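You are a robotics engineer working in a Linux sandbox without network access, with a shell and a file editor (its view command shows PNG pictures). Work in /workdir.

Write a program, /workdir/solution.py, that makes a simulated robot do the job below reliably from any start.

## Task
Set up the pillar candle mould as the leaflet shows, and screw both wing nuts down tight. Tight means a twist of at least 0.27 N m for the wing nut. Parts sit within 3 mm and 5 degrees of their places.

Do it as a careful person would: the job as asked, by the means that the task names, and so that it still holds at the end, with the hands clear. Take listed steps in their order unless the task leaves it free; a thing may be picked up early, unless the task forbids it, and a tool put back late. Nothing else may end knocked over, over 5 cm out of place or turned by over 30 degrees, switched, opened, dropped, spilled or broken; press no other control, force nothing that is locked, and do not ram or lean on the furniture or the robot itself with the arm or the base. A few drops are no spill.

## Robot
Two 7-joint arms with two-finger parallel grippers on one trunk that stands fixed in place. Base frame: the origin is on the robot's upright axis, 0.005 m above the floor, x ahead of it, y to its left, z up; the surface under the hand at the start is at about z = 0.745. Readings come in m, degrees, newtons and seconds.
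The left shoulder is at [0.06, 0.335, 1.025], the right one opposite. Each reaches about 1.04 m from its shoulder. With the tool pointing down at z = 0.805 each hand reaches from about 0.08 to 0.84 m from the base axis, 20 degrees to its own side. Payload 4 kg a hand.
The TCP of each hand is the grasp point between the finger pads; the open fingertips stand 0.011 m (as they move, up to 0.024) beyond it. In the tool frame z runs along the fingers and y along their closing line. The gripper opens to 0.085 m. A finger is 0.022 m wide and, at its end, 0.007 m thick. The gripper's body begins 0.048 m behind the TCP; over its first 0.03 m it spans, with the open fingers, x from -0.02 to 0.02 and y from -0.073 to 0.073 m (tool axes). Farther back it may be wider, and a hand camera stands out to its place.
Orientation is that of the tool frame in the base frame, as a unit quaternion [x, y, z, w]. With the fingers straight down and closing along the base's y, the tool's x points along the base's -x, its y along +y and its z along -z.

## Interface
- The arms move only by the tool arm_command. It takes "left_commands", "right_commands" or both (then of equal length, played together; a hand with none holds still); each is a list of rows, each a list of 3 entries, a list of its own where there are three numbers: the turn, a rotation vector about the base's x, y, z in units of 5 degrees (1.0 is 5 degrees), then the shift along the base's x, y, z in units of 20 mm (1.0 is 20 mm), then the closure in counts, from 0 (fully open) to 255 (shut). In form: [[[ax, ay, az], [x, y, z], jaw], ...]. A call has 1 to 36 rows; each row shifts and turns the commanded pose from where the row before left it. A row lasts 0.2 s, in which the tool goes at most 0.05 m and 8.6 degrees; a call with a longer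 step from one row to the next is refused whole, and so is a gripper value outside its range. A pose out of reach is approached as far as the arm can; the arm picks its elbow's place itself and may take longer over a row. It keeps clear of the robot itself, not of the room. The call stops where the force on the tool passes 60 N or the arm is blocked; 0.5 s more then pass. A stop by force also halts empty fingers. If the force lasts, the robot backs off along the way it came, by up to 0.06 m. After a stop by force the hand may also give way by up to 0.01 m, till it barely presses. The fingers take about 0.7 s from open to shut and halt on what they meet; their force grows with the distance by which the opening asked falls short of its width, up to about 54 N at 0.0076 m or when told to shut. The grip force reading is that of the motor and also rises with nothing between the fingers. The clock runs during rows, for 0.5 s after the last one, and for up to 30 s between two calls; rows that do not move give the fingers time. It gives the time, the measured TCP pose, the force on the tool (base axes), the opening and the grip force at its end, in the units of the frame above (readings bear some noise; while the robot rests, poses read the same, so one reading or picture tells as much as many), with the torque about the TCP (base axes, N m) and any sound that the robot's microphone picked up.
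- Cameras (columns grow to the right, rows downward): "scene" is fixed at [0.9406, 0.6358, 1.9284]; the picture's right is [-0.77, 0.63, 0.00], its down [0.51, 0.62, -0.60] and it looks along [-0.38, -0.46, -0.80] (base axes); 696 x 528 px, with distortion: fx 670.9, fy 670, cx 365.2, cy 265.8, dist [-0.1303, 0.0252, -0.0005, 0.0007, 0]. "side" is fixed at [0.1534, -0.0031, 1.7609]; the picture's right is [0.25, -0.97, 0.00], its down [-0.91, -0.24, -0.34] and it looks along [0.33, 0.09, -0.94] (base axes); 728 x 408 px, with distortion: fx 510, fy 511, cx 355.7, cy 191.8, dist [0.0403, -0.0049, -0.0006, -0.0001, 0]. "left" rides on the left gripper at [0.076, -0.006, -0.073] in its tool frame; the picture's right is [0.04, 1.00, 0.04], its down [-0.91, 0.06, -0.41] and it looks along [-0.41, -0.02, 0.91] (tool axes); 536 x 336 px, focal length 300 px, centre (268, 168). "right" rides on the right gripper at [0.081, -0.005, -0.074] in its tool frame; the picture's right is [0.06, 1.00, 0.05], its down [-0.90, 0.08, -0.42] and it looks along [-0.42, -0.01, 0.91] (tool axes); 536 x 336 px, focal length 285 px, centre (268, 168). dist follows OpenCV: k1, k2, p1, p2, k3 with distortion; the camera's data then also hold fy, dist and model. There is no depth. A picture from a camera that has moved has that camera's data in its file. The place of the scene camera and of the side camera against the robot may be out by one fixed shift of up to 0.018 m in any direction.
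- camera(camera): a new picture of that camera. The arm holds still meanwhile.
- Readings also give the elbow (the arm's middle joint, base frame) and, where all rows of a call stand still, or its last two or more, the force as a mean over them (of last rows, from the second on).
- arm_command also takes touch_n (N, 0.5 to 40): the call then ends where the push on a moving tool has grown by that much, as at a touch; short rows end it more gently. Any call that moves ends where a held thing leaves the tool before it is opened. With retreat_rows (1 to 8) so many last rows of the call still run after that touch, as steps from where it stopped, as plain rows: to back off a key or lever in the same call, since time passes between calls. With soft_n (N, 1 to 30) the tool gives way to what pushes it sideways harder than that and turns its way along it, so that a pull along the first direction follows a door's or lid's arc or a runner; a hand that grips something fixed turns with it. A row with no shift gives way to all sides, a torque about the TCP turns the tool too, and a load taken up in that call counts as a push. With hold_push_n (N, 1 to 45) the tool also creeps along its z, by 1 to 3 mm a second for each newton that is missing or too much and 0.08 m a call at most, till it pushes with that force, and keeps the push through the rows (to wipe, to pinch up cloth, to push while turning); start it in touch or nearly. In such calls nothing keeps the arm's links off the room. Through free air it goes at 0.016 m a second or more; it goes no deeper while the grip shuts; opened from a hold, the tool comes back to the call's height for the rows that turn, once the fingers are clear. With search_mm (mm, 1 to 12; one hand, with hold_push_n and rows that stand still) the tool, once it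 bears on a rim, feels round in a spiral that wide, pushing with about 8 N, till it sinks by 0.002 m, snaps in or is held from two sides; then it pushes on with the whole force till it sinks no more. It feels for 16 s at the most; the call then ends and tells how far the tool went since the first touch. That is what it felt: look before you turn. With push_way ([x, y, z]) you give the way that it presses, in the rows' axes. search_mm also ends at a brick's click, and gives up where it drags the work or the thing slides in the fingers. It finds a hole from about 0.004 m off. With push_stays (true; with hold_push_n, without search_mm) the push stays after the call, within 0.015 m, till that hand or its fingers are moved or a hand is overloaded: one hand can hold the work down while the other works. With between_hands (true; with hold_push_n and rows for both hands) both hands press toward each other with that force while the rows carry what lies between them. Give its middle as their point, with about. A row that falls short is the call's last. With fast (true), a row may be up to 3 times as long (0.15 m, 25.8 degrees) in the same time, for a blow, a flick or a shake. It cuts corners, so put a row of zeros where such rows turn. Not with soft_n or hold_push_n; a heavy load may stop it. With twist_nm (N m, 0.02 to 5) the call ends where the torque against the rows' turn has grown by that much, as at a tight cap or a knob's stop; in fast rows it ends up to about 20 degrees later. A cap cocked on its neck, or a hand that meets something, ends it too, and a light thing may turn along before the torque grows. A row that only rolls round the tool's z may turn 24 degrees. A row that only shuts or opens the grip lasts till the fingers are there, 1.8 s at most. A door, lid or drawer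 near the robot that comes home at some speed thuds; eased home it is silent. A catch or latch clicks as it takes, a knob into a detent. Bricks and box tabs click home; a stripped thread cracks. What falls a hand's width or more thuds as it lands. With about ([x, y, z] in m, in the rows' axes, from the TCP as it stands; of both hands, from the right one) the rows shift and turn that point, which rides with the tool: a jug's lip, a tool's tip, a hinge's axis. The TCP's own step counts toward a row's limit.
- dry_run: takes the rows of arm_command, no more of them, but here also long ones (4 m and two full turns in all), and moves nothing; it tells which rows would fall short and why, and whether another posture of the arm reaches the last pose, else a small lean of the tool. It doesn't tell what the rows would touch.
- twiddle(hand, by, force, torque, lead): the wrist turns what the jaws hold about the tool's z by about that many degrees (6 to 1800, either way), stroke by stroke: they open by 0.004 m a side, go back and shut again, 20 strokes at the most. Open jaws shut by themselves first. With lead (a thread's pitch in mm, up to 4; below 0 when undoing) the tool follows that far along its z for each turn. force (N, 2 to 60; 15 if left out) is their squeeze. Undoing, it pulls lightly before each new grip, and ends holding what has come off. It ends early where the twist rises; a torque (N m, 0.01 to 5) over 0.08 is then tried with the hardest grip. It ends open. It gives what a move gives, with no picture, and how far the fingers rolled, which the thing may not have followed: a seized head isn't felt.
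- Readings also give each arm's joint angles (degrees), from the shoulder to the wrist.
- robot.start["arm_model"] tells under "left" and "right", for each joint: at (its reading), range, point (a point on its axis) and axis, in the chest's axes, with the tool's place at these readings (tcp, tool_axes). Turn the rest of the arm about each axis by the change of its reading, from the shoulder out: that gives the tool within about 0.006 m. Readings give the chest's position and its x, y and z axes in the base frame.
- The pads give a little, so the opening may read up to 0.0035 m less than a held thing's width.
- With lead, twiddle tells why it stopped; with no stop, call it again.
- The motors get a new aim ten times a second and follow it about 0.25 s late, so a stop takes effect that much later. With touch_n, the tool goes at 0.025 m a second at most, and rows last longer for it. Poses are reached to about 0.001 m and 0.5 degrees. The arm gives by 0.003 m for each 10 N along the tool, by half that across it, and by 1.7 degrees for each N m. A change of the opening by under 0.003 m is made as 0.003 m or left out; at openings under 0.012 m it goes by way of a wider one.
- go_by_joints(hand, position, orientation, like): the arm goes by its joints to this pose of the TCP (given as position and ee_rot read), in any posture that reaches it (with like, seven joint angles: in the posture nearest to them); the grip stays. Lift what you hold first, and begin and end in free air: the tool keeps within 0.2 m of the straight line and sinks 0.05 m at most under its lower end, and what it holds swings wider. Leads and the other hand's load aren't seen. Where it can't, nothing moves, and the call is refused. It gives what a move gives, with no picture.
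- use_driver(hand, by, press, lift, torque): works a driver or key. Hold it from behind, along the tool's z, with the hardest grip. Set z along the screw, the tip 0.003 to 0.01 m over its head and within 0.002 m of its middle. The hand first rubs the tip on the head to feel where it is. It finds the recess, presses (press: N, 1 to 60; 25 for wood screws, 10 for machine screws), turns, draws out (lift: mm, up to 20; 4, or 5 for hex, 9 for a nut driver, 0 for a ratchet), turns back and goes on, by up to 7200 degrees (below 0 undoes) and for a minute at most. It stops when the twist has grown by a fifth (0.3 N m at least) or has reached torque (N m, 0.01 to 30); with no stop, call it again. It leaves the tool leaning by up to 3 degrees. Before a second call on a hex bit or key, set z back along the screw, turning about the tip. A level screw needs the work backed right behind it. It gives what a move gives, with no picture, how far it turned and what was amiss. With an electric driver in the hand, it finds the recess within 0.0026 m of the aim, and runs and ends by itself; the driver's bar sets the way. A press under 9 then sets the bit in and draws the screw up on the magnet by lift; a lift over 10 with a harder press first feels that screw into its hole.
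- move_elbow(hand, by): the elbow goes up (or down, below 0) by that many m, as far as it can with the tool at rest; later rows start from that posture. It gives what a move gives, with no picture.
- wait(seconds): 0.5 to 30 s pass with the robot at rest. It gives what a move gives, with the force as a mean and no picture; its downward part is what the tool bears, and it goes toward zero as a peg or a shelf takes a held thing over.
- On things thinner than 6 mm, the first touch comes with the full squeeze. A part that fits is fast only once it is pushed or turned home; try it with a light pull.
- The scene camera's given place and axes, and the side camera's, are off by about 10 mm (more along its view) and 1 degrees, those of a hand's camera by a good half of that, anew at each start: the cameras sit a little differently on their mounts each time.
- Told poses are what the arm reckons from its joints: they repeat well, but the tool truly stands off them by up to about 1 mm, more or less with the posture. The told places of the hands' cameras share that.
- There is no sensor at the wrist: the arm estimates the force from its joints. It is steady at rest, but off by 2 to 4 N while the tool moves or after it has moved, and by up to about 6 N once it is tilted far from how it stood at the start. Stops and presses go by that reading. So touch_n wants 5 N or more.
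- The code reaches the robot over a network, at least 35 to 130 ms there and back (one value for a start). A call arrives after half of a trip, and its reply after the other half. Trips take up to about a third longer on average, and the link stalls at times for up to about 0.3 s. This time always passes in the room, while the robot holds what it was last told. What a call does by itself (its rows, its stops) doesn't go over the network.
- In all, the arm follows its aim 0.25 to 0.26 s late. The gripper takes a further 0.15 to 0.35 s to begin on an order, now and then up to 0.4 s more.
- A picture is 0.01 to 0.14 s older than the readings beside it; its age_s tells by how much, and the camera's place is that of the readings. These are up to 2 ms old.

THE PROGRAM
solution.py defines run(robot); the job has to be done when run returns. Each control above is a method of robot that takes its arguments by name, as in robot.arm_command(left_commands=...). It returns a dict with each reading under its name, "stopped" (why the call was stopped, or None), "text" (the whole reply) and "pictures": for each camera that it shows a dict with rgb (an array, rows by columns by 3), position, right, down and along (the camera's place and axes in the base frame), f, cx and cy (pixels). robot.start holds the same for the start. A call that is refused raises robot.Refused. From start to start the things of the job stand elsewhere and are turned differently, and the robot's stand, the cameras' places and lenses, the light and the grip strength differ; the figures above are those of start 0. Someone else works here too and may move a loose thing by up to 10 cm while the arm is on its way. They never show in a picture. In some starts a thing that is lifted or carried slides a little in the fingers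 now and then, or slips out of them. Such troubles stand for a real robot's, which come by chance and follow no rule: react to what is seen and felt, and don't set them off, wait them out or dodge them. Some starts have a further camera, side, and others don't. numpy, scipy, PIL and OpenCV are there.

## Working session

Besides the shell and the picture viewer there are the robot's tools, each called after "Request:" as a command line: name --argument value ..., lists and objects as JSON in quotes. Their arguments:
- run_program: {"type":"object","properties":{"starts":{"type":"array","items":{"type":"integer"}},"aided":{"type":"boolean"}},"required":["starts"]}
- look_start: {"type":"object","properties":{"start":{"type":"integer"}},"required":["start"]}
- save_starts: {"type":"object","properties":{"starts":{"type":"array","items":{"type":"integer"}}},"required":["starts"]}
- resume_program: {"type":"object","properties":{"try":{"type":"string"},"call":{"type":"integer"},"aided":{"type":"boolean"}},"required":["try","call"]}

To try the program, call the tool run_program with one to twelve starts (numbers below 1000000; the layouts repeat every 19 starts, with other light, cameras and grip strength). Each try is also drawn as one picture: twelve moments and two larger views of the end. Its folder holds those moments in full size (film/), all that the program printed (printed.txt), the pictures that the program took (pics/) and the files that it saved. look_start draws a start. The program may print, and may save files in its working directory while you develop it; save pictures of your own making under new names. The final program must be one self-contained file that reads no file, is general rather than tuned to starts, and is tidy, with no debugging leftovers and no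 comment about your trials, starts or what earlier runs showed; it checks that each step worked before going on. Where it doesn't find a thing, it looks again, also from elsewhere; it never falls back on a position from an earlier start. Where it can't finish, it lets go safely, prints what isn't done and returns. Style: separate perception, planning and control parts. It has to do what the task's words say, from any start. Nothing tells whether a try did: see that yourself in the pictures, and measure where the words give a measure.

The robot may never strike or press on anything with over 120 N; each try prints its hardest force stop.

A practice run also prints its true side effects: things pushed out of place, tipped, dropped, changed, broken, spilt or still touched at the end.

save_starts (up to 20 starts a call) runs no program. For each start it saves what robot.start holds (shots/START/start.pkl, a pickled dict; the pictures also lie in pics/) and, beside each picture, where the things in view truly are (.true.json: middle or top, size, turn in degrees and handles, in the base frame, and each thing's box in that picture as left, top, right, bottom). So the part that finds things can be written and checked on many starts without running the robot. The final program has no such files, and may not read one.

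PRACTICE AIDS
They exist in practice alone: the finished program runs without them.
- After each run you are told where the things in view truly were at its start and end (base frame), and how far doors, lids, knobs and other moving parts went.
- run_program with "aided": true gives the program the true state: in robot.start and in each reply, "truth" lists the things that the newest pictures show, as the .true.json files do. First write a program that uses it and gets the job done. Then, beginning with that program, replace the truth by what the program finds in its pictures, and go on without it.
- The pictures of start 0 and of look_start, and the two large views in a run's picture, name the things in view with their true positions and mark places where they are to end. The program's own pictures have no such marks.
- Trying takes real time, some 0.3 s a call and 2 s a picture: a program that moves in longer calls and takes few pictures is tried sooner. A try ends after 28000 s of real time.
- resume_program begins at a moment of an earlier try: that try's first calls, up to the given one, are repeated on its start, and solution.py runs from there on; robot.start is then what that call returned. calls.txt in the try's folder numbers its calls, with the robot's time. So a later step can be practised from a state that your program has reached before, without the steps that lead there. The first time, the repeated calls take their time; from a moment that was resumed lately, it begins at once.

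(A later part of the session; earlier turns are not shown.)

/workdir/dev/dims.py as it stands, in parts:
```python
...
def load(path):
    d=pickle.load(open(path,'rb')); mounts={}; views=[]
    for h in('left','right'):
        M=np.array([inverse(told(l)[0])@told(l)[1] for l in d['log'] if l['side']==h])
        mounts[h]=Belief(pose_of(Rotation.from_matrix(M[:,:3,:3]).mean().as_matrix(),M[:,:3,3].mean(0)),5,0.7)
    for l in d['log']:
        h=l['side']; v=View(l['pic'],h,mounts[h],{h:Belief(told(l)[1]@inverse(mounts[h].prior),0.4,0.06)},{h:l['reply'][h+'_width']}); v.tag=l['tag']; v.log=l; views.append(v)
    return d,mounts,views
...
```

```bash
cd /workdir && cat dev/dims.py dev/gather.py dev/truth.py dev/mont.py dev/ortho.py; cat dev/ex1.py
```

```text
import sys,pickle,json,os
sys.path.insert(0,'/workdir/dev')
for f in ('a_geometry','b_shape','d1_fit'): exec(open(f'/workdir/dev/src/{f}.py').read())
from mont import mont
np.set_printoptions(precision=2,suppress=True,linewidth=200)
D=dict(base=dict(L=170,W=96,t=10,fx=66,fy=72,ix=47,iy=53,jx=46,jy=52,fh=17,rr=21.7,px=63,hr=10,hh=14,pr=7.5,ph=111,sr=3.9,sh=129.5,tr=3,th=131),
 half=dict(x=22,y=50,h=100,c=1.2,ch=96,r=19,lx=28,lz=45,lz0=42,bx=22),
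 pin=dict(r=21,t=2,pr=2,ph=114,h=118,tr=1),
 band=dict(x=51,y=57,h=22,ix=45,iy=51),
 pads=dict(x=11,z0=-26.5,z1=11,cz=2,cx=2,y0=42.5,y1=50),
 bar=dict(x=152,y=20,h=10,px=63,r=5.5,r0=3.7),
 nut=dict(r0=8,r1=6.6,h=11,b0=4.3,b1=4.2,t=3,x0=6.3,z0=11,x1=10.7,z1=19.9,x2=16.2,z2=22,x3=19.5,z3=19.4,x4=19.3,z4=13.2,x5=13.7,z5=5.5,x6=7.4,z6=3.6))
if os.path.exists('/workdir/dev/dims.json'):
    for k,v in json.load(open('/workdir/dev/dims.json')).items(): D[k].update(v)
class N:
    def __init__(s,d): s.__dict__.update(d)
def build(kind,d):
    d=N(d)
    if kind=='base':
        s=Shape(3.07).prism(*block(d.L,d.W,(0,d.t)))
        for k in (-1,1):
            s.solid(*block(sorted((k*d.ix/2,k*d.fx/2)),d.fy,(d.t,d.fh))).solid(*block(d.fx,sorted((k*d.iy/2,k*d.fy/2)),(d.t,d.fh)))
            s.solid(ring(d.hr,d.t,12)+X*k*d.px,ring(d.hr,d.hh,12)+X*k*d.px)
            s.rod(k*d.px,(d.pr,d.pr),(d.hh,d.ph)).circle(k*d.px,d.pr,d.ph).rod(k*d.px,(d.sr,d.sr),(d.ph,d.sh)).circle(k*d.px,d.tr,d.th)
        s.loop(oblong(d.fx,d.fy,d.fh)).loop(oblong(d.fx,d.fy,d.t)).loop(oblong(d.ix,d.iy,d.fh)).loop(oblong(d.jx,d.jy,d.t)).circle(0,d.rr,d.t)
    if kind=='half':
        s=Shape(3.07)
        arc=np.array([heading(a)*d.r for a in np.linspace(-90,90,13)])
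        def rim(x,y,z): return np.array([[0,-y/2,z],[x,-y/2,z],[x,y/2,z],[0,y/2,z]])
        for a,b in zip(arc[:-1],arc[1:]):
            q=np.array([a,[d.x-d.c,a[1],0],[d.x-d.c,b[1],0],b]); s.solid(q,q+Z*d.h)
        for k in(-1,1):
            s.solid(*block((0,d.x),sorted((k*d.r,k*d.y/2)),(0,d.ch))).solid(*block((0,d.x-d.c),sorted((k*d.r,k*(d.y/2-d.c))),(0,d.h)))
        s.solid(*block((d.r,d.x),d.y,(0,d.ch))).solid(oblong((d.r,d.bx),d.y,0),oblong((d.r,d.lx),d.y,d.lz))
        for r in (rim(d.x-d.c,d.y-2*d.c,d.h),rim(d.x,d.y,d.ch),rim(d.bx,d.y,0),arc,arc+Z*d.h): s.lines(r[:-1],r[1:])
        s.loop(oblong((d.x,d.lx),d.y,d.lz))
        for k in(-1,1):
            y=k*d.y/2; s.lines([[0,y,0],[0,k*d.r,0],[d.x,y,d.lz],[d.bx,y,0]],[[0,y,d.ch],[0,k*d.r,d.h],[d.x,y,d.ch],[d.lx,y,d.lz]])
    if kind=='pin':
        s=Shape(2.07).rod(0,(d.r,d.r),(0,d.t)).circle(0,d.r,d.t).rod(0,(d.pr,d.pr),(d.t,d.ph)).rod(0,(d.pr,d.tr),(d.ph,d.h)).circle(0,d.tr,d.h)
    if kind=='band':
        s=Shape(3.07)
        for k in (-1,1):
            s.solid(*block(sorted((k*d.ix/2,k*d.x/2)),d.y,(0,d.h))).solid(*block(d.x,sorted((k*d.iy/2,k*d.y/2)),(0,d.h)))
        for z in (0,d.h): s.loop(oblong(d.x,d.y,z)).loop(oblong(d.ix,d.iy,z))
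        s.lines(*block(d.x,d.y,(0,d.h)))
    if kind=='bar':
        s=Shape(3.07).prism(*block(d.x,d.y,(0,d.h))).circle(0,d.r0,d.h).circle(d.px,d.r,d.h).circle(-d.px,d.r,d.h)
    if kind=='nut':
        s=Shape(1.37).rod(0,(d.r0,d.r1),(0,d.h)).circle(0,d.r0,0).circle(0,d.r1,d.h).circle(0,d.b0,0).circle(0,d.b1,d.h)
        for k in(-1,1):
            w=np.array([[k*getattr(d,f'x{i}'),0,getattr(d,f'z{i}')] for i in range(7)]); s.prism(w-Y*d.t/2,w+Y*d.t/2)
    if kind=='pads':
        s=Shape(1.57)
        for k in(-1,1):
            o=np.array([[-d.x,0,d.z0],[-d.x,0,d.z1-d.cz],[-d.x+d.cx,0,d.z1],[d.x-d.cx,0,d.z1],[d.x,0,d.z1-d.cz],[d.x,0,d.z0]])
            a,b=o+Y*k*d.y0,o+Y*k*d.y1
            s.solid(a,b).lines(a[:-1],a[1:]).lines(b[3:5],b[4:6]).lines(a[[3,5]],b[[3,5]])
    return s
def tipof(w): return 11+np.sqrt(57.15**2-(w/2-5)**2)-43.1
@lru_cache(None)
def gripper_shape(w):
    s=Shape(5); t=tipof(w)
    for k in(-1,1):
        s.solid(*block(23,sorted((k*w/2,k*(w/2+8))),(t-38,t+.5)))
        s.solid(oblong(40,sorted((k*5,k*66)),-78),oblong(30,sorted((k*(w/2+1),k*(w/2+32))),t-38))
    return s
def told(l):
    r=l['reply'];c=l['pic']
    T=pose_of(Rotation.from_quat(r[l['side']+'_ee_rot']).as_matrix(),r[l['side']+'_position'])
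    C=pose_of(Rotation.from_matrix(np.c_[c['right'],c['down'],c['along']]).as_matrix(),c['position'])
    return T,C
def load(path):
    d=pickle.load(open(path,'rb')); mounts={}; views=[]
    for h in('left','right'):
        M=np.array([inverse(told(l)[0])@told(l)[1] for l in d['log'] if l['side']==h])
        mounts[h]=Belief(pose_of(Rotation.from_matrix(M[:,:3,:3]).mean().as_matrix(),M[:,:3,3].mean(0)),5,0.7)
    for l in d['log']:
        h=l['side']; v=View(l['pic'],h,mounts[h],{h:Belief(told(l)[1]@inverse(mounts[h].prior),0.4,0.06)},{h:l['reply'][h+'_width']}); v.tag=l['tag']; v.log=l; views.append(v)
    return d,mounts,views
def draw(v,bodies,k=3,pad=20,size=None):
    px=[v.outline(b)[1] for b in bodies]; P=np.vstack(px)
    if not len(P): return np.zeros((10,10,3),'u1')
    lo=np.maximum(P.min(0)-pad,0).astype(int); hi=np.minimum(P.max(0)+pad,[535,335]).astype(int)
    if size: k=size/(hi-lo).max()
    im=cv2.resize(np.ascontiguousarray(v.rgb[lo[1]:hi[1],lo[0]:hi[0],::-1]),None,fx=k,fy=k,interpolation=cv2.INTER_CUBIC)
    for p in (P-lo+0.5)*k-0.5: cv2.circle(im,(int(p[0]*16),int(p[1]*16)),14,(0,255,0),-1,cv2.LINE_AA,4)
    return im
NAME={'base':'mould base','half':'mould half','pin':'wick pin','band':'clamp band','bar':'top bar','nut':'wing nut'}
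def fitdims(kind,sets,fixed=(),reach=3):
    """sets: list of (views, body, scale)"""
    keys=[k for k in D[kind] if k not in fixed]; n=len(keys); rows=[];ms=[];ws=[]
    S0=build(kind,D[kind]); S=[build(kind,{**D[kind],k:D[kind][k]+1e-4}) for k in keys]
    for j,(views,b,sc) in enumerate(sets):
        for v in views:
            P,px,nr=v.outline(b); 
            if not len(P): continue
            m,c=v.find_edges(px,nr,reach); row=np.zeros((len(P),n+6*len(sets)))
            for i,s in enumerate(S):
                q=v.outline(Body(kind,s.scaled(sc),b.belief))[1]; dd,ix=cKDTree(q).query(px)
                row[:,i]=np.where(dd<3e-3,((q[ix]-px)*nr).sum(1)/1e-4,0)
            for i in range(6):
                e=np.zeros(6); e[i]=1e-6; row[:,n+6*j+i]=((v.project(apply(b.pose@nudge(e)@inverse(b.pose),P))[0]-px)*nr).sum(1)/1e-6
            rows.append(row);ms.append(m);ws.append(c)
    R,m,w=np.vstack(rows),np.concatenate(ms),np.concatenate(ws); x=np.zeros(R.shape[1])
    st=np.r_[np.full(n,10.),np.concatenate([b.belief.doubt**-2 for _,b,_ in sets])]
    for sp in np.geomspace(reach,max(.6,reach/4),5):
        t=w/(1+((m-R@x)/sp)**2)**1.5; x=np.linalg.solve((R.T*t)@R+np.diag(st),(R.T*t)@m)
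    for i,k in enumerate(keys): D[kind][k]+=x[i]
    S0=build(kind,D[kind])
    for j,(views,b,sc) in enumerate(sets): b.shape=S0.scaled(sc); b.belief.pose=b.pose@nudge(x[n+6*j:n+6*j+6])
def show(kind): print(kind,{k:round(float(v),2) for k,v in D[kind].items()})
def calibrated(path):
    d,mounts,views=load(path); T=d['start']['truth']; t=[t for t in T if t['name']=='mould base'][0]; sc=t['size'][0]/0.170
    b=Body('base',build('base',D['base']).scaled(sc),Belief(shift(t['centre'][:2]+[t['foot_top_z'][0]])@turn(Z,t['yaw']),50,[.05,.05,50]))
    V=[v for v in views if v.tag=='base']
    fit([(v,b) for v in V],list(mounts.values()),reaches=(16,12,8,5,3))
    free=list(mounts.values())+[b.belief]+[v.stances[v.side] for v in V]
    fit([(v,b) for v in V],free,reaches=(4,3,2))
    return N(dict(T=T,t=t,sc=sc,b=b,V=V,free=free,views=views,mounts=mounts))
import pickle,time
np.set_printoptions(precision=2,suppress=True,linewidth=200)
class A:
    def __init__(s,robot,side):
        s.robot,s.side=robot,side; s.read(robot.start); s.jaw=0
        c=robot.start['pictures'][side]
        s.mount=inverse(s.T)@pose_of(Rotation.from_matrix(np.c_[c['right'],c['down'],c['along']]).as_matrix(),c['position'])
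        s.k=Kinematics(robot.start['arm_model'][side],np.array(robot.start['chest position']))
    def read(s,r):
        s.last=r; s.T=pose_of(Rotation.from_quat(r[s.side+'_ee_rot']).as_matrix(),r[s.side+'_position'])
        s.f=np.array(r[s.side+'_ft_force']); s.t=np.array(r[s.side+'_ft_torque']); s.w=r[s.side+'_width']; s.q=np.array(r[s.side+'_joint angles'])
    def send(s,rows,**k):
        r=s.robot.arm_command(**{s.side+'_commands':rows},**k); s.read(r); return r
    def go(s,T,step=0.04,ang=8,**k):
        d=T[:3,3]-s.T[:3,3]; w=Rotation.from_matrix(T[:3,:3]@s.T[:3,:3].T).as_rotvec(degrees=True)
        n=max(1,int(np.ceil(max(np.linalg.norm(d)/step,np.linalg.norm(w)/ang))))
        rows=[[list(w/n/5),list(d/n/0.02),s.jaw]]*n
        for i in range(0,n,36):
            r=s.send(rows[i:i+36],**k)
            if r['stopped']: print('STOP',r['stopped']);break
        return r
    def err(s,T):
        e=twist_of(inverse(T)@s.T); return np.r_[e[:3]*1000,np.degrees(e[3:])]
    def jump(s,T):
        q,c,e=s.k.postures([T]); c=c+abs(q-s.q).max(-1)/200+np.where(e[...,1]>0.39,np.inf,0); c[np.isnan(c)]=np.inf
        if not np.isfinite(c.min()): return False
        q=q[:,c.argmin()]; t=s.last['clock']; q0=s.q; w0=time.time()
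        try: r=s.robot.go_by_joints(hand=s.side,position=list(T[:3,3]),orientation=list(Rotation.from_matrix(T[:3,:3]).as_quat()),like=list(q[0]))
        except s.robot.Refused as e: print('REFUSED',e); return False
        s.read(r); print('jump',s.err(T),'dq',s.q-q[0],'max',abs(q0-s.q).max().round(),'dt',round(r['clock']-t,1),r['stopped'],'wall',round(time.time()-w0,1)); return True
    def grip(s,j):
        s.jaw=j; s.send([[[0,0,0],[0,0,0],j]]*2); print('jaw',j,s.w,s.last[s.side+'_grip_force'])
    def eye(s,target,az,el,dist):
        a=heading(az)*np.cos(np.radians(el))-Z*np.sin(np.radians(el)); r=heading(az+90)
        return pose_of(np.c_[r,np.cross(a,r),a],target-a*dist)@turn(X,-5)@inverse(s.mount)
    def shoot(s,tag):
        r=s.robot.camera(camera=s.side)
        LOG.append(dict(tag=tag,side=s.side,pic=r['pictures'][s.side],reply={k:v for k,v in s.last.items() if k!='pictures'},cam={k:v for k,v in r.items() if k!='pictures'}))
LOG=[]
def run(robot):
    L,R=A(robot,'left'),A(robot,'right')
    T=robot.start['truth']
    g=lambda n:[np.array(t['centre']) for t in T if t['name']==n]
    D=turn(Y,180)
    park=lambda a:a.jump(shift([0.32,0.3,1.1] if a is L else [0.32,-0.45,1.1])@turn(Z,25 if a is L else -45)@D)
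    park(L);park(R)
    w0=time.time()
    b=g('mould base')[0]
    def tour(a,c,tag,dist,els,azs,low):
        for az in azs:
            for el in els:
                P=a.eye(c,az,el,dist)
                while P[2,3]<low: P=P@shift(-Z*0.005)
                hi=shift(Z*max(0,1.0-P[2,3]))@P
                if not np.isfinite(a.k.solve([P,hi])[1]).all(): continue
                if apply(P,a.mount[:3,3])[0]>b[0]+0.16 or apply(P,a.mount[:3,3])[1]>b[1]+0.55 or apply(P,-Z*0.31)[1]>b[1]+0.55 or apply(P,-Z*0.31)[0]>b[0]+0.16: continue
                a.go(shift(Z*max(0,1.0-a.T[2,3]))@a.T)
                if a.jump(hi):
                    a.go(P); a.shoot(tag)
        a.go(shift(Z*max(0,1.0-a.T[2,3]))@a.T)
    for a in (L,R):
        tour(a,b,'base',0.19,[55,85],[-100,-45,0,50,110],0.92)
        P=shift([0.4,0,1.0])@D; a.jump(P)
        for i in range(6):
            a.go(P); print('settle',a.err(P),a.f)
        for j in (0,40,80,120,160,200,220,230,255,0):
            a.grip(j)
            if j in (0,80,120,160,200,255): a.shoot('finger')
        park(a)
    for c in g('mould half'): tour(L,c,'half',0.18,[45,85],[-80,0,80],0.905)
    tour(L,g('wick pin')[0],'pin',0.18,[45,70],[-60,0,60],0.915)
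    park(L)
    tour(R,g('clamp band')[0],'band',0.13,[55,85],[-60,0,60],0.82)
    tour(R,g('top bar')[0],'bar',0.14,[55,80],[-30,0,30],0.82)
    for c in g('wing nut'): tour(R,c,'nut',0.115,[55,88],[-100,-45,0,50,110],0.805)
    P=shift([0.45,-0.05,0.98])@D
    for yaw,j in ((0,0),(90,0),(90,140),(180,140),(135,255)):
        R.jump(P@turn(Z,-yaw)); R.grip(j)
        L.jump(L.eye(P[:3,3]+Z*0.1,-70,5,0.33)); L.shoot('hand')
    print('wall',time.time()-w0)
    pickle.dump(dict(log=LOG,start=robot.start),open('log.pkl','wb'))
import json,pickle,glob,sys
def truth(s):
    th={}
    for f in sorted(glob.glob(f'/workdir/shots/{s}/pics/*.true.json')):
        for t in json.load(open(f))['things']:
            th[(t['name'],tuple(t['centre']))]=t
    return [th[k] for k in sorted(th)]
if __name__=='__main__':
  for s in sys.argv[1:]:
    print('--- start',s)
    for t in truth(s): print(' ',t['name'].ljust(18),t['centre'],t['size'],t['yaw'],t['tilt'],t['foot_top_z'])
import sys,cv2,numpy as np
def mont(files,out,cols=2,scale=1.0,label=True):
    ims=[]
    for f in files:
        im=cv2.imread(f) if isinstance(f,str) else f
        im=cv2.resize(im,None,fx=scale,fy=scale,interpolation=cv2.INTER_CUBIC if scale>1 else cv2.INTER_AREA)
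        if label and isinstance(f,str): cv2.putText(im,f[-38:],(4,14),0,0.45,(0,255,255),1)
        ims.append(im)
    h=max(i.shape[0] for i in ims);w=max(i.shape[1] for i in ims)
    rows=(len(ims)+cols-1)//cols
    M=np.zeros((rows*h,cols*w,3),np.uint8)
    for k,i in enumerate(ims):
        M[k//cols*h:k//cols*h+i.shape[0],k%cols*w:k%cols*w+i.shape[1]]=i
    cv2.imwrite(out,M)
if __name__=='__main__':
    mont(sys.argv[4:],sys.argv[1],int(sys.argv[2]),float(sys.argv[3]))
import pickle,numpy as np,cv2,sys
sys.path.insert(0,'/workdir/dev')
def proj(c,P):
    X=(P-c['position'])@np.c_[c['right'],c['down'],c['along']]
    x=X[...,:2]/np.maximum(X[...,2:],1e-3); k=c.get('dist',np.zeros(5)); r2=(x**2).sum(-1,keepdims=True)
    x=x*np.where(r2<1.5,1+k[0]*r2+k[1]*r2**2,10)
    return x*[c['f'],c.get('fy',c['f'])]+[c['cx'],c['cy']]
def ortho(c,z,res=0.004,xr=(0,1.3),yr=(-1.0,1.1)):
    xs=np.arange(xr[1],xr[0],-res);ys=np.arange(yr[1],yr[0],-res)
    P=np.stack(np.broadcast_arrays(xs[:,None],ys[None],z),-1); uv=proj(c,P).astype('f4')
    return cv2.remap(c['rgb'][...,::-1],uv[...,0],uv[...,1],cv2.INTER_LINEAR)
if __name__=='__main__':
  from truth import truth
  from mont import mont
  ims=[]
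  for s,k in [(8,'side'),(11,'scene'),(22,'scene'),(13,'scene'),(28,'scene'),(24,'side'),(23,'scene'),(35,'side'),(17,'side')]:
    d=pickle.load(open(f'shots/{s}/start.pkl','rb')); z=[t for t in truth(s) if t['name']=='mould base'][0]['foot_top_z'][0]
    im=ortho(d['pictures'][k],z)
    for y in np.arange(-1,1.1,.2): u=int((1.1-y)/.004); cv2.line(im,(u,0),(u,400),(0,255,255) if abs(y)<.01 else (90,90,90)); cv2.putText(im,f'{y:.1f}',(u-10,320),0,.35,(0,255,255))
    for x in np.arange(0.2,1.3,.2): v=int((1.3-x)/.004); cv2.line(im,(0,v),(600,v),(90,90,90)); cv2.putText(im,f'{x:.1f}',(0,v),0,.35,(0,255,255))
    ims.append(im)
  mont(ims,'view/a.png',3,1.15)
def run(robot):
    L,R=A(robot,'left'),A(robot,'right')
    T=robot.start['truth']; g=lambda n:[t for t in T if t['name']==n]
    foot=lambda t:shift(t['centre'][:2]+[t['foot_top_z'][0]])@turn(Z,t['yaw'])
    b=g('mould base')[0]; k=b['size'][0]/0.170; m=k*MM; B=foot(b); print(k,b)
    R.park()
    def carry(a,name,P,Gs,Ds,w,squeeze,drop):
        p,d=a.best([(P@G,D@G) for G in Gs for D in Ds])
        a.over(p); a.grip(w+16); a.go(shift(Z*0.04)@p); a.tell(name,'pre'); a.go(p,step=0.01); a.grip(w-squeeze); a.by(Z*0.03,step=.01); a.tell(name,'lifted'); a.say('lift')
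        a.over(d,1.02); a.go(shift(Z*drop)@d); a.tell(name,'hover'); a.say('hover')
        a.go(shift(-Z*0.006)@d,step=0.004,touch_n=7); print('   short by',(a.T[:3,3]-d[:3,3])/MM); a.say('down',1); a.tell(name,'down'); return d
    def leave(a,name,w):
        a.grip(w+10); a.tell(name,'free'); a.by(Z*0.05,step=.01); a.up(); a.tell(name,'away')
    carry(L,'wick pin',foot(g('wick pin')[0]),[shift(Z*(100*m+tipof(4)))@turn(Z,a)@DOWN for a in range(0,360,45)],[B@shift(Z*8*m)@turn(Z,a) for a in range(0,360,45)],4,4,0.02)
    leave(L,'wick pin',4)
    for t,yaw in zip(g('mould half'),(0,180)):
        carry(L,'mould half',foot(t)@shift(-X*14*m),[shift(X*12*m+Z*(70*m+tipof(49)))@turn(Z,a)@DOWN for a in (0,180)],[B@turn(Z,yaw)@shift(Z*12*m+X*0.5*MM)],50*k,10,0.02)
        leave(L,'mould half',50*k)
    L.park()
    d=carry(R,'clamp band',foot(g('clamp band')[0]),[shift(Z*(15*m+tipof(56)))@turn(Z,a)@DOWN for a in (0,180)],[B@turn(Z,a)@shift(Z*57*m) for a in (0,180)],57*k,5,0.07)
    leave(R,'clamp band',57*k)
    d=carry(R,'top bar',foot(g('top bar')[0]),[shift(Z*(-2*m+tipof(20)))@turn(Z,a)@DOWN for a in (0,180)],[B@turn(Z,a)@shift(Z*112*m) for a in (0,180)],20*k,10,0.03)
    leave(R,'top bar',20*k)
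    for t in g('wing nut'):
        P=R.eye(np.array(t['centre']),0,88,0.14); R.over(P,0.95); R.go(P); R.tell('wing nut','nut')
    R.up()
```

```bash
cd /workdir && cat dev/ex2.py dev/ex3.py dev/ex4.py; python3 -c "
import pickle
s=pickle.load(open('shots/4/start.pkl','rb'))
print(s.keys()); print(s['arm_model']['left'])
"; cat shots/4/pics/000_scene.true.json | head -c 3500
```

```text
def run(robot):
    L,R=A(robot,'left'),A(robot,'right'); k=0.9765; m=k*MM; zb=0.762
    def upright(c,yaw,tilt,alpha,lean,spot):
        P=shift(c)@turn(Z,yaw)@turn(X,tilt)@shift(-Z*11*m); u=heading(yaw-90); a=np.radians(alpha)
        z=-Z*np.cos(a)-u*np.sin(a); x=u*np.cos(a)-Z*np.sin(a)
        G=pose_of(np.c_[x,np.cross(z,x),z],apply(P,Z*16*m))@shift([-0.004,0,-tipof(38)+0.003])
        R.over(G,0.95); R.grip(48); R.go(shift(Z*0.012)@G); R.tell('wing nut','pre')
        R.go(shift(-Z*0.006)@G,step=0.002,touch_n=6); print('touch at',(R.T[:3,3]-G[:3,3])/MM); R.still(); R.say('rest')
        R.by(Z*0.0018); R.say('up'); R.grip(30); R.tell('wing nut','held'); H=inverse(R.T)@P
        R.by(Z*0.03,step=0.01); R.tell('wing nut','lifted')
        a=np.radians(lean); u=heading(35); z=-Z*np.cos(a)+u*np.sin(a); x=u*np.cos(a)+Z*np.sin(a)
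        D=pose_of(np.c_[x,np.cross(z,x),z]); D=shift(np.array(spot)-(D@H)[:3,3])@D; print('residual',tilt_of(D@H),R.cost([D])[1].min())
        R.over(D,0.93); R.go(shift(Z*0.015)@D); R.say('above'); R.go(shift(-Z*0.003)@D,step=0.002,touch_n=6); print('touch at',(R.T[:3,3]-D[:3,3])/MM); R.tell('wing nut','down')
        robot.camera(camera='scene')
        R.grip(50); R.still(); R.tell('wing nut','free'); R.go(R.C@shift(-Z*0.03),step=0.01); R.up(0.9); R.tell('wing nut','away')
    upright([0.441,-0.384,0.768],-98,114,22,70,[0.45,-0.3,zb])
def run(robot):
    L,R=A(robot,'left'),A(robot,'right'); k=0.9765; m=k*MM; zb=0.762
    B=shift([0.5173,-0.042,0.7505])@turn(Z,-172)
    P=shift([0.451,-0.3,zb])@turn(Z,125); G=shift(Z*(6*m+tipof(38)))@turn(Z,90)@DOWN
    p,_=R.best([(P@turn(Z,a)@G,)*2 for a in (0,180)])
    R.over(p,0.98); R.grip(50); R.go(shift(Z*0.03)@p); R.go(p,step=0.01); R.grip(30); R.by(Z*0.03); R.tell('wing nut','lifted')
    ds=[B@shift([62*m,0,131*m])@turn(Z,a)@G for a in range(0,360,15)]
    q=R.k.solve(ds)[0]; d=ds[np.nanargmin(abs(q[:,6]+100))]
    R.over(d,0.98); R.go(shift(Z*0.008)@d); R.tell('wing nut','hover'); R.say('hover'); print(R.q)
    R.go(shift(-Z*0.008)@d,step=0.002,touch_n=6); print('touch at',(R.T[:3,3]-d[:3,3])/MM); R.tell('wing nut','touch')
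    for i in range(4):
        R.send([[[0,0,-3],[0,0,0],R.jaw]]*3,hold_push_n=5); R.say('turn',1); print(R.q); R.tell('wing nut','turn')
    R.grip(48); R.tell('wing nut','free')
def run(robot):
    R=A(robot,'right')
    def tell():
        T=R.shoot(); print('   ',[(t['name'],t['centre'],t['yaw'],t['tilt']) for t in T if t['name'] in('mould base','wing nut') and t['centre'][1]>-0.2])
    R.grip(46); R.send([[[0,0,4.5],[0,0,0],R.jaw]]*8); R.C=about(R.C[:3,3],turn(Z,180))@R.C
    R.grip(0); R.say('shut'); R.by(-Z*0.025,step=0.003); R.say('push'); tell()
    for i in range(14):
        r=R.send([[[0,0,-0.6],[0,0,0],R.jaw]]*2); R.say('step',bool(r['stopped'] or r.get('heard')))
        ts=[R.t[2]]
        for j in range(3): R.still(1); ts.append(R.t[2])
        r=robot.wait(seconds=0.5); R.read(r); ts.append(R.t[2]); print('    ',np.array(ts)); tell()
    print(r['text'][:1500])
dict_keys(['stopped', 'text', 'clock', 'left_position', 'left_ee_rot', 'left_ft_force', 'left_ft_torque', 'left_width', 'left_grip_force', 'left_joint angles', 'left_elbow', 'right_position', 'right_ee_rot', 'right_ft_force', 'right_ft_torque', 'right_width', 'right_grip_force', 'right_joint angles', 'right_elbow', 'chest position', 'chest axes', 'pictures', 'arm_model'])
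{'at': [17.91, 21.6, -20.77, 73.8, 7.54, 85.88, 142.13], 'range': [[-175.0, 175.0], [-126.0, 126.0], [-175.0, 175.0], [2.0, 145.0], [-175.0, 175.0], [-117.0, 117.0], [-175.0, 175.0]], 'point': [[0.06, 0.33, -0.1284], [0.0617, 0.3351, 0.0], [0.1373, 0.3174, 0.1956], [0.2072, 0.2885, 0.392], [0.3675, 0.1559, 0.378], [0.4508, 0.0909, 0.3705], [0.4508, 0.0907, 0.203]], 'axis': [[0.0, 0.0, -1.0], [0.3075, 0.9516, 0.0], [0.3504, -0.1132, 0.9298], [0.6012, 0.7884, -0.1305], [0.7875, -0.6123, -0.0712], [0.6138, 0.7894, 0.0003], [0.0007, -0.0001, -1.0]], 'slides': [False, False, False, False, False, False, False], 'tcp': [0.4509, 0.0907, 0.061], 'tool_axes': [[-1.0, 0.0, -0.0007], [0.0, 1.0, -0.0001], [0.0007, -0.0001, -1.0]]}
{"time_s": 0.0, "things": [{"name": "mould base", "centre": [0.464, -0.015, 0.824], "size": [0.174, 0.098, 0.134], "yaw": -151.0, "tilt": 0, "foot_top_z": [0.757, 0.891], "box": [334, 201, 447, 338]}, {"name": "wick pin", "centre": [0.542, 0.374, 0.829], "size": [0.043, 0.043, 0.121], "yaw": -9.0, "tilt": 0, "foot_top_z": [0.768, 0.889], "box": [325, 82, 347, 141]}, {"name": "mould half", "centre": [0.417, 0.239, 0.819], "size": [0.029, 0.051, 0.102], "yaw": 13.0, "tilt": 0, "foot_top_z": [0.768, 0.871], "box": [283, 141, 318, 206]}, {"name": "mould half", "centre": [0.432, 0.408, 0.819], "size": [0.029, 0.051, 0.102], "yaw": 145.0, "tilt": 0, "foot_top_z": [0.768, 0.871], "box": [265, 89, 289, 150]}, {"name": "clamp band", "centre": [0.441, -0.267, 0.78], "size": [0.052, 0.058, 0.023], "yaw": 76.0, "tilt": 0, "foot_top_z": [0.769, 0.792], "box": [438, 389, 494, 441]}, {"name": "top bar", "centre": [0.559, -0.299, 0.78], "size": [0.156, 0.02, 0.01], "yaw": -157.0, "tilt": 7, "foot_top_z": [0.768, 0.791], "box": [514, 358, 586, 444]}, {"name": "wing nut", "centre":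 [0.362, -0.29, 0.775], "size": [0.04, 0.017, 0.023], "yaw": 82.0, "tilt": 114, "foot_top_z": [0.763, 0.787], "box": [409, 441, 433, 471]}, {"name": "wing nut", "centre": [0.61, -0.345, 0.764], "size": [0.04, 0.017, 0.023], "yaw": 28.0, "tilt": 97, "foot_top_z": [0.754, 0.774], "box": [590, 407, 613, 432]}, {"name": "mould clamp board", "centre": [0.48, -0.267, 0.767], "size": [0.258, 0.261, 0.02], "yaw": -105.0, "tilt": 0, "foot_top_z": [0.757, 0.778], "box": [375, 318, 621, 523]}, {"name": "mould half board", "centre": [0.519, 0.282, 0.763], "size": [0.248, 0.289, 0.011], "yaw": -94.0, "tilt": 0, "foot_top_z": [0.757, 0.768], "box": [257, 112, 443, 232]}, {"name": "mould leaflet", "centre": [0.787, -0.017, 0.89], "size": [0.42, 0.193, 0.265], "yaw": -96.0, "tilt": 0, "foot_top_z": [0.757, 1.023], "box": [455, 84, 652, 331]}]}
```

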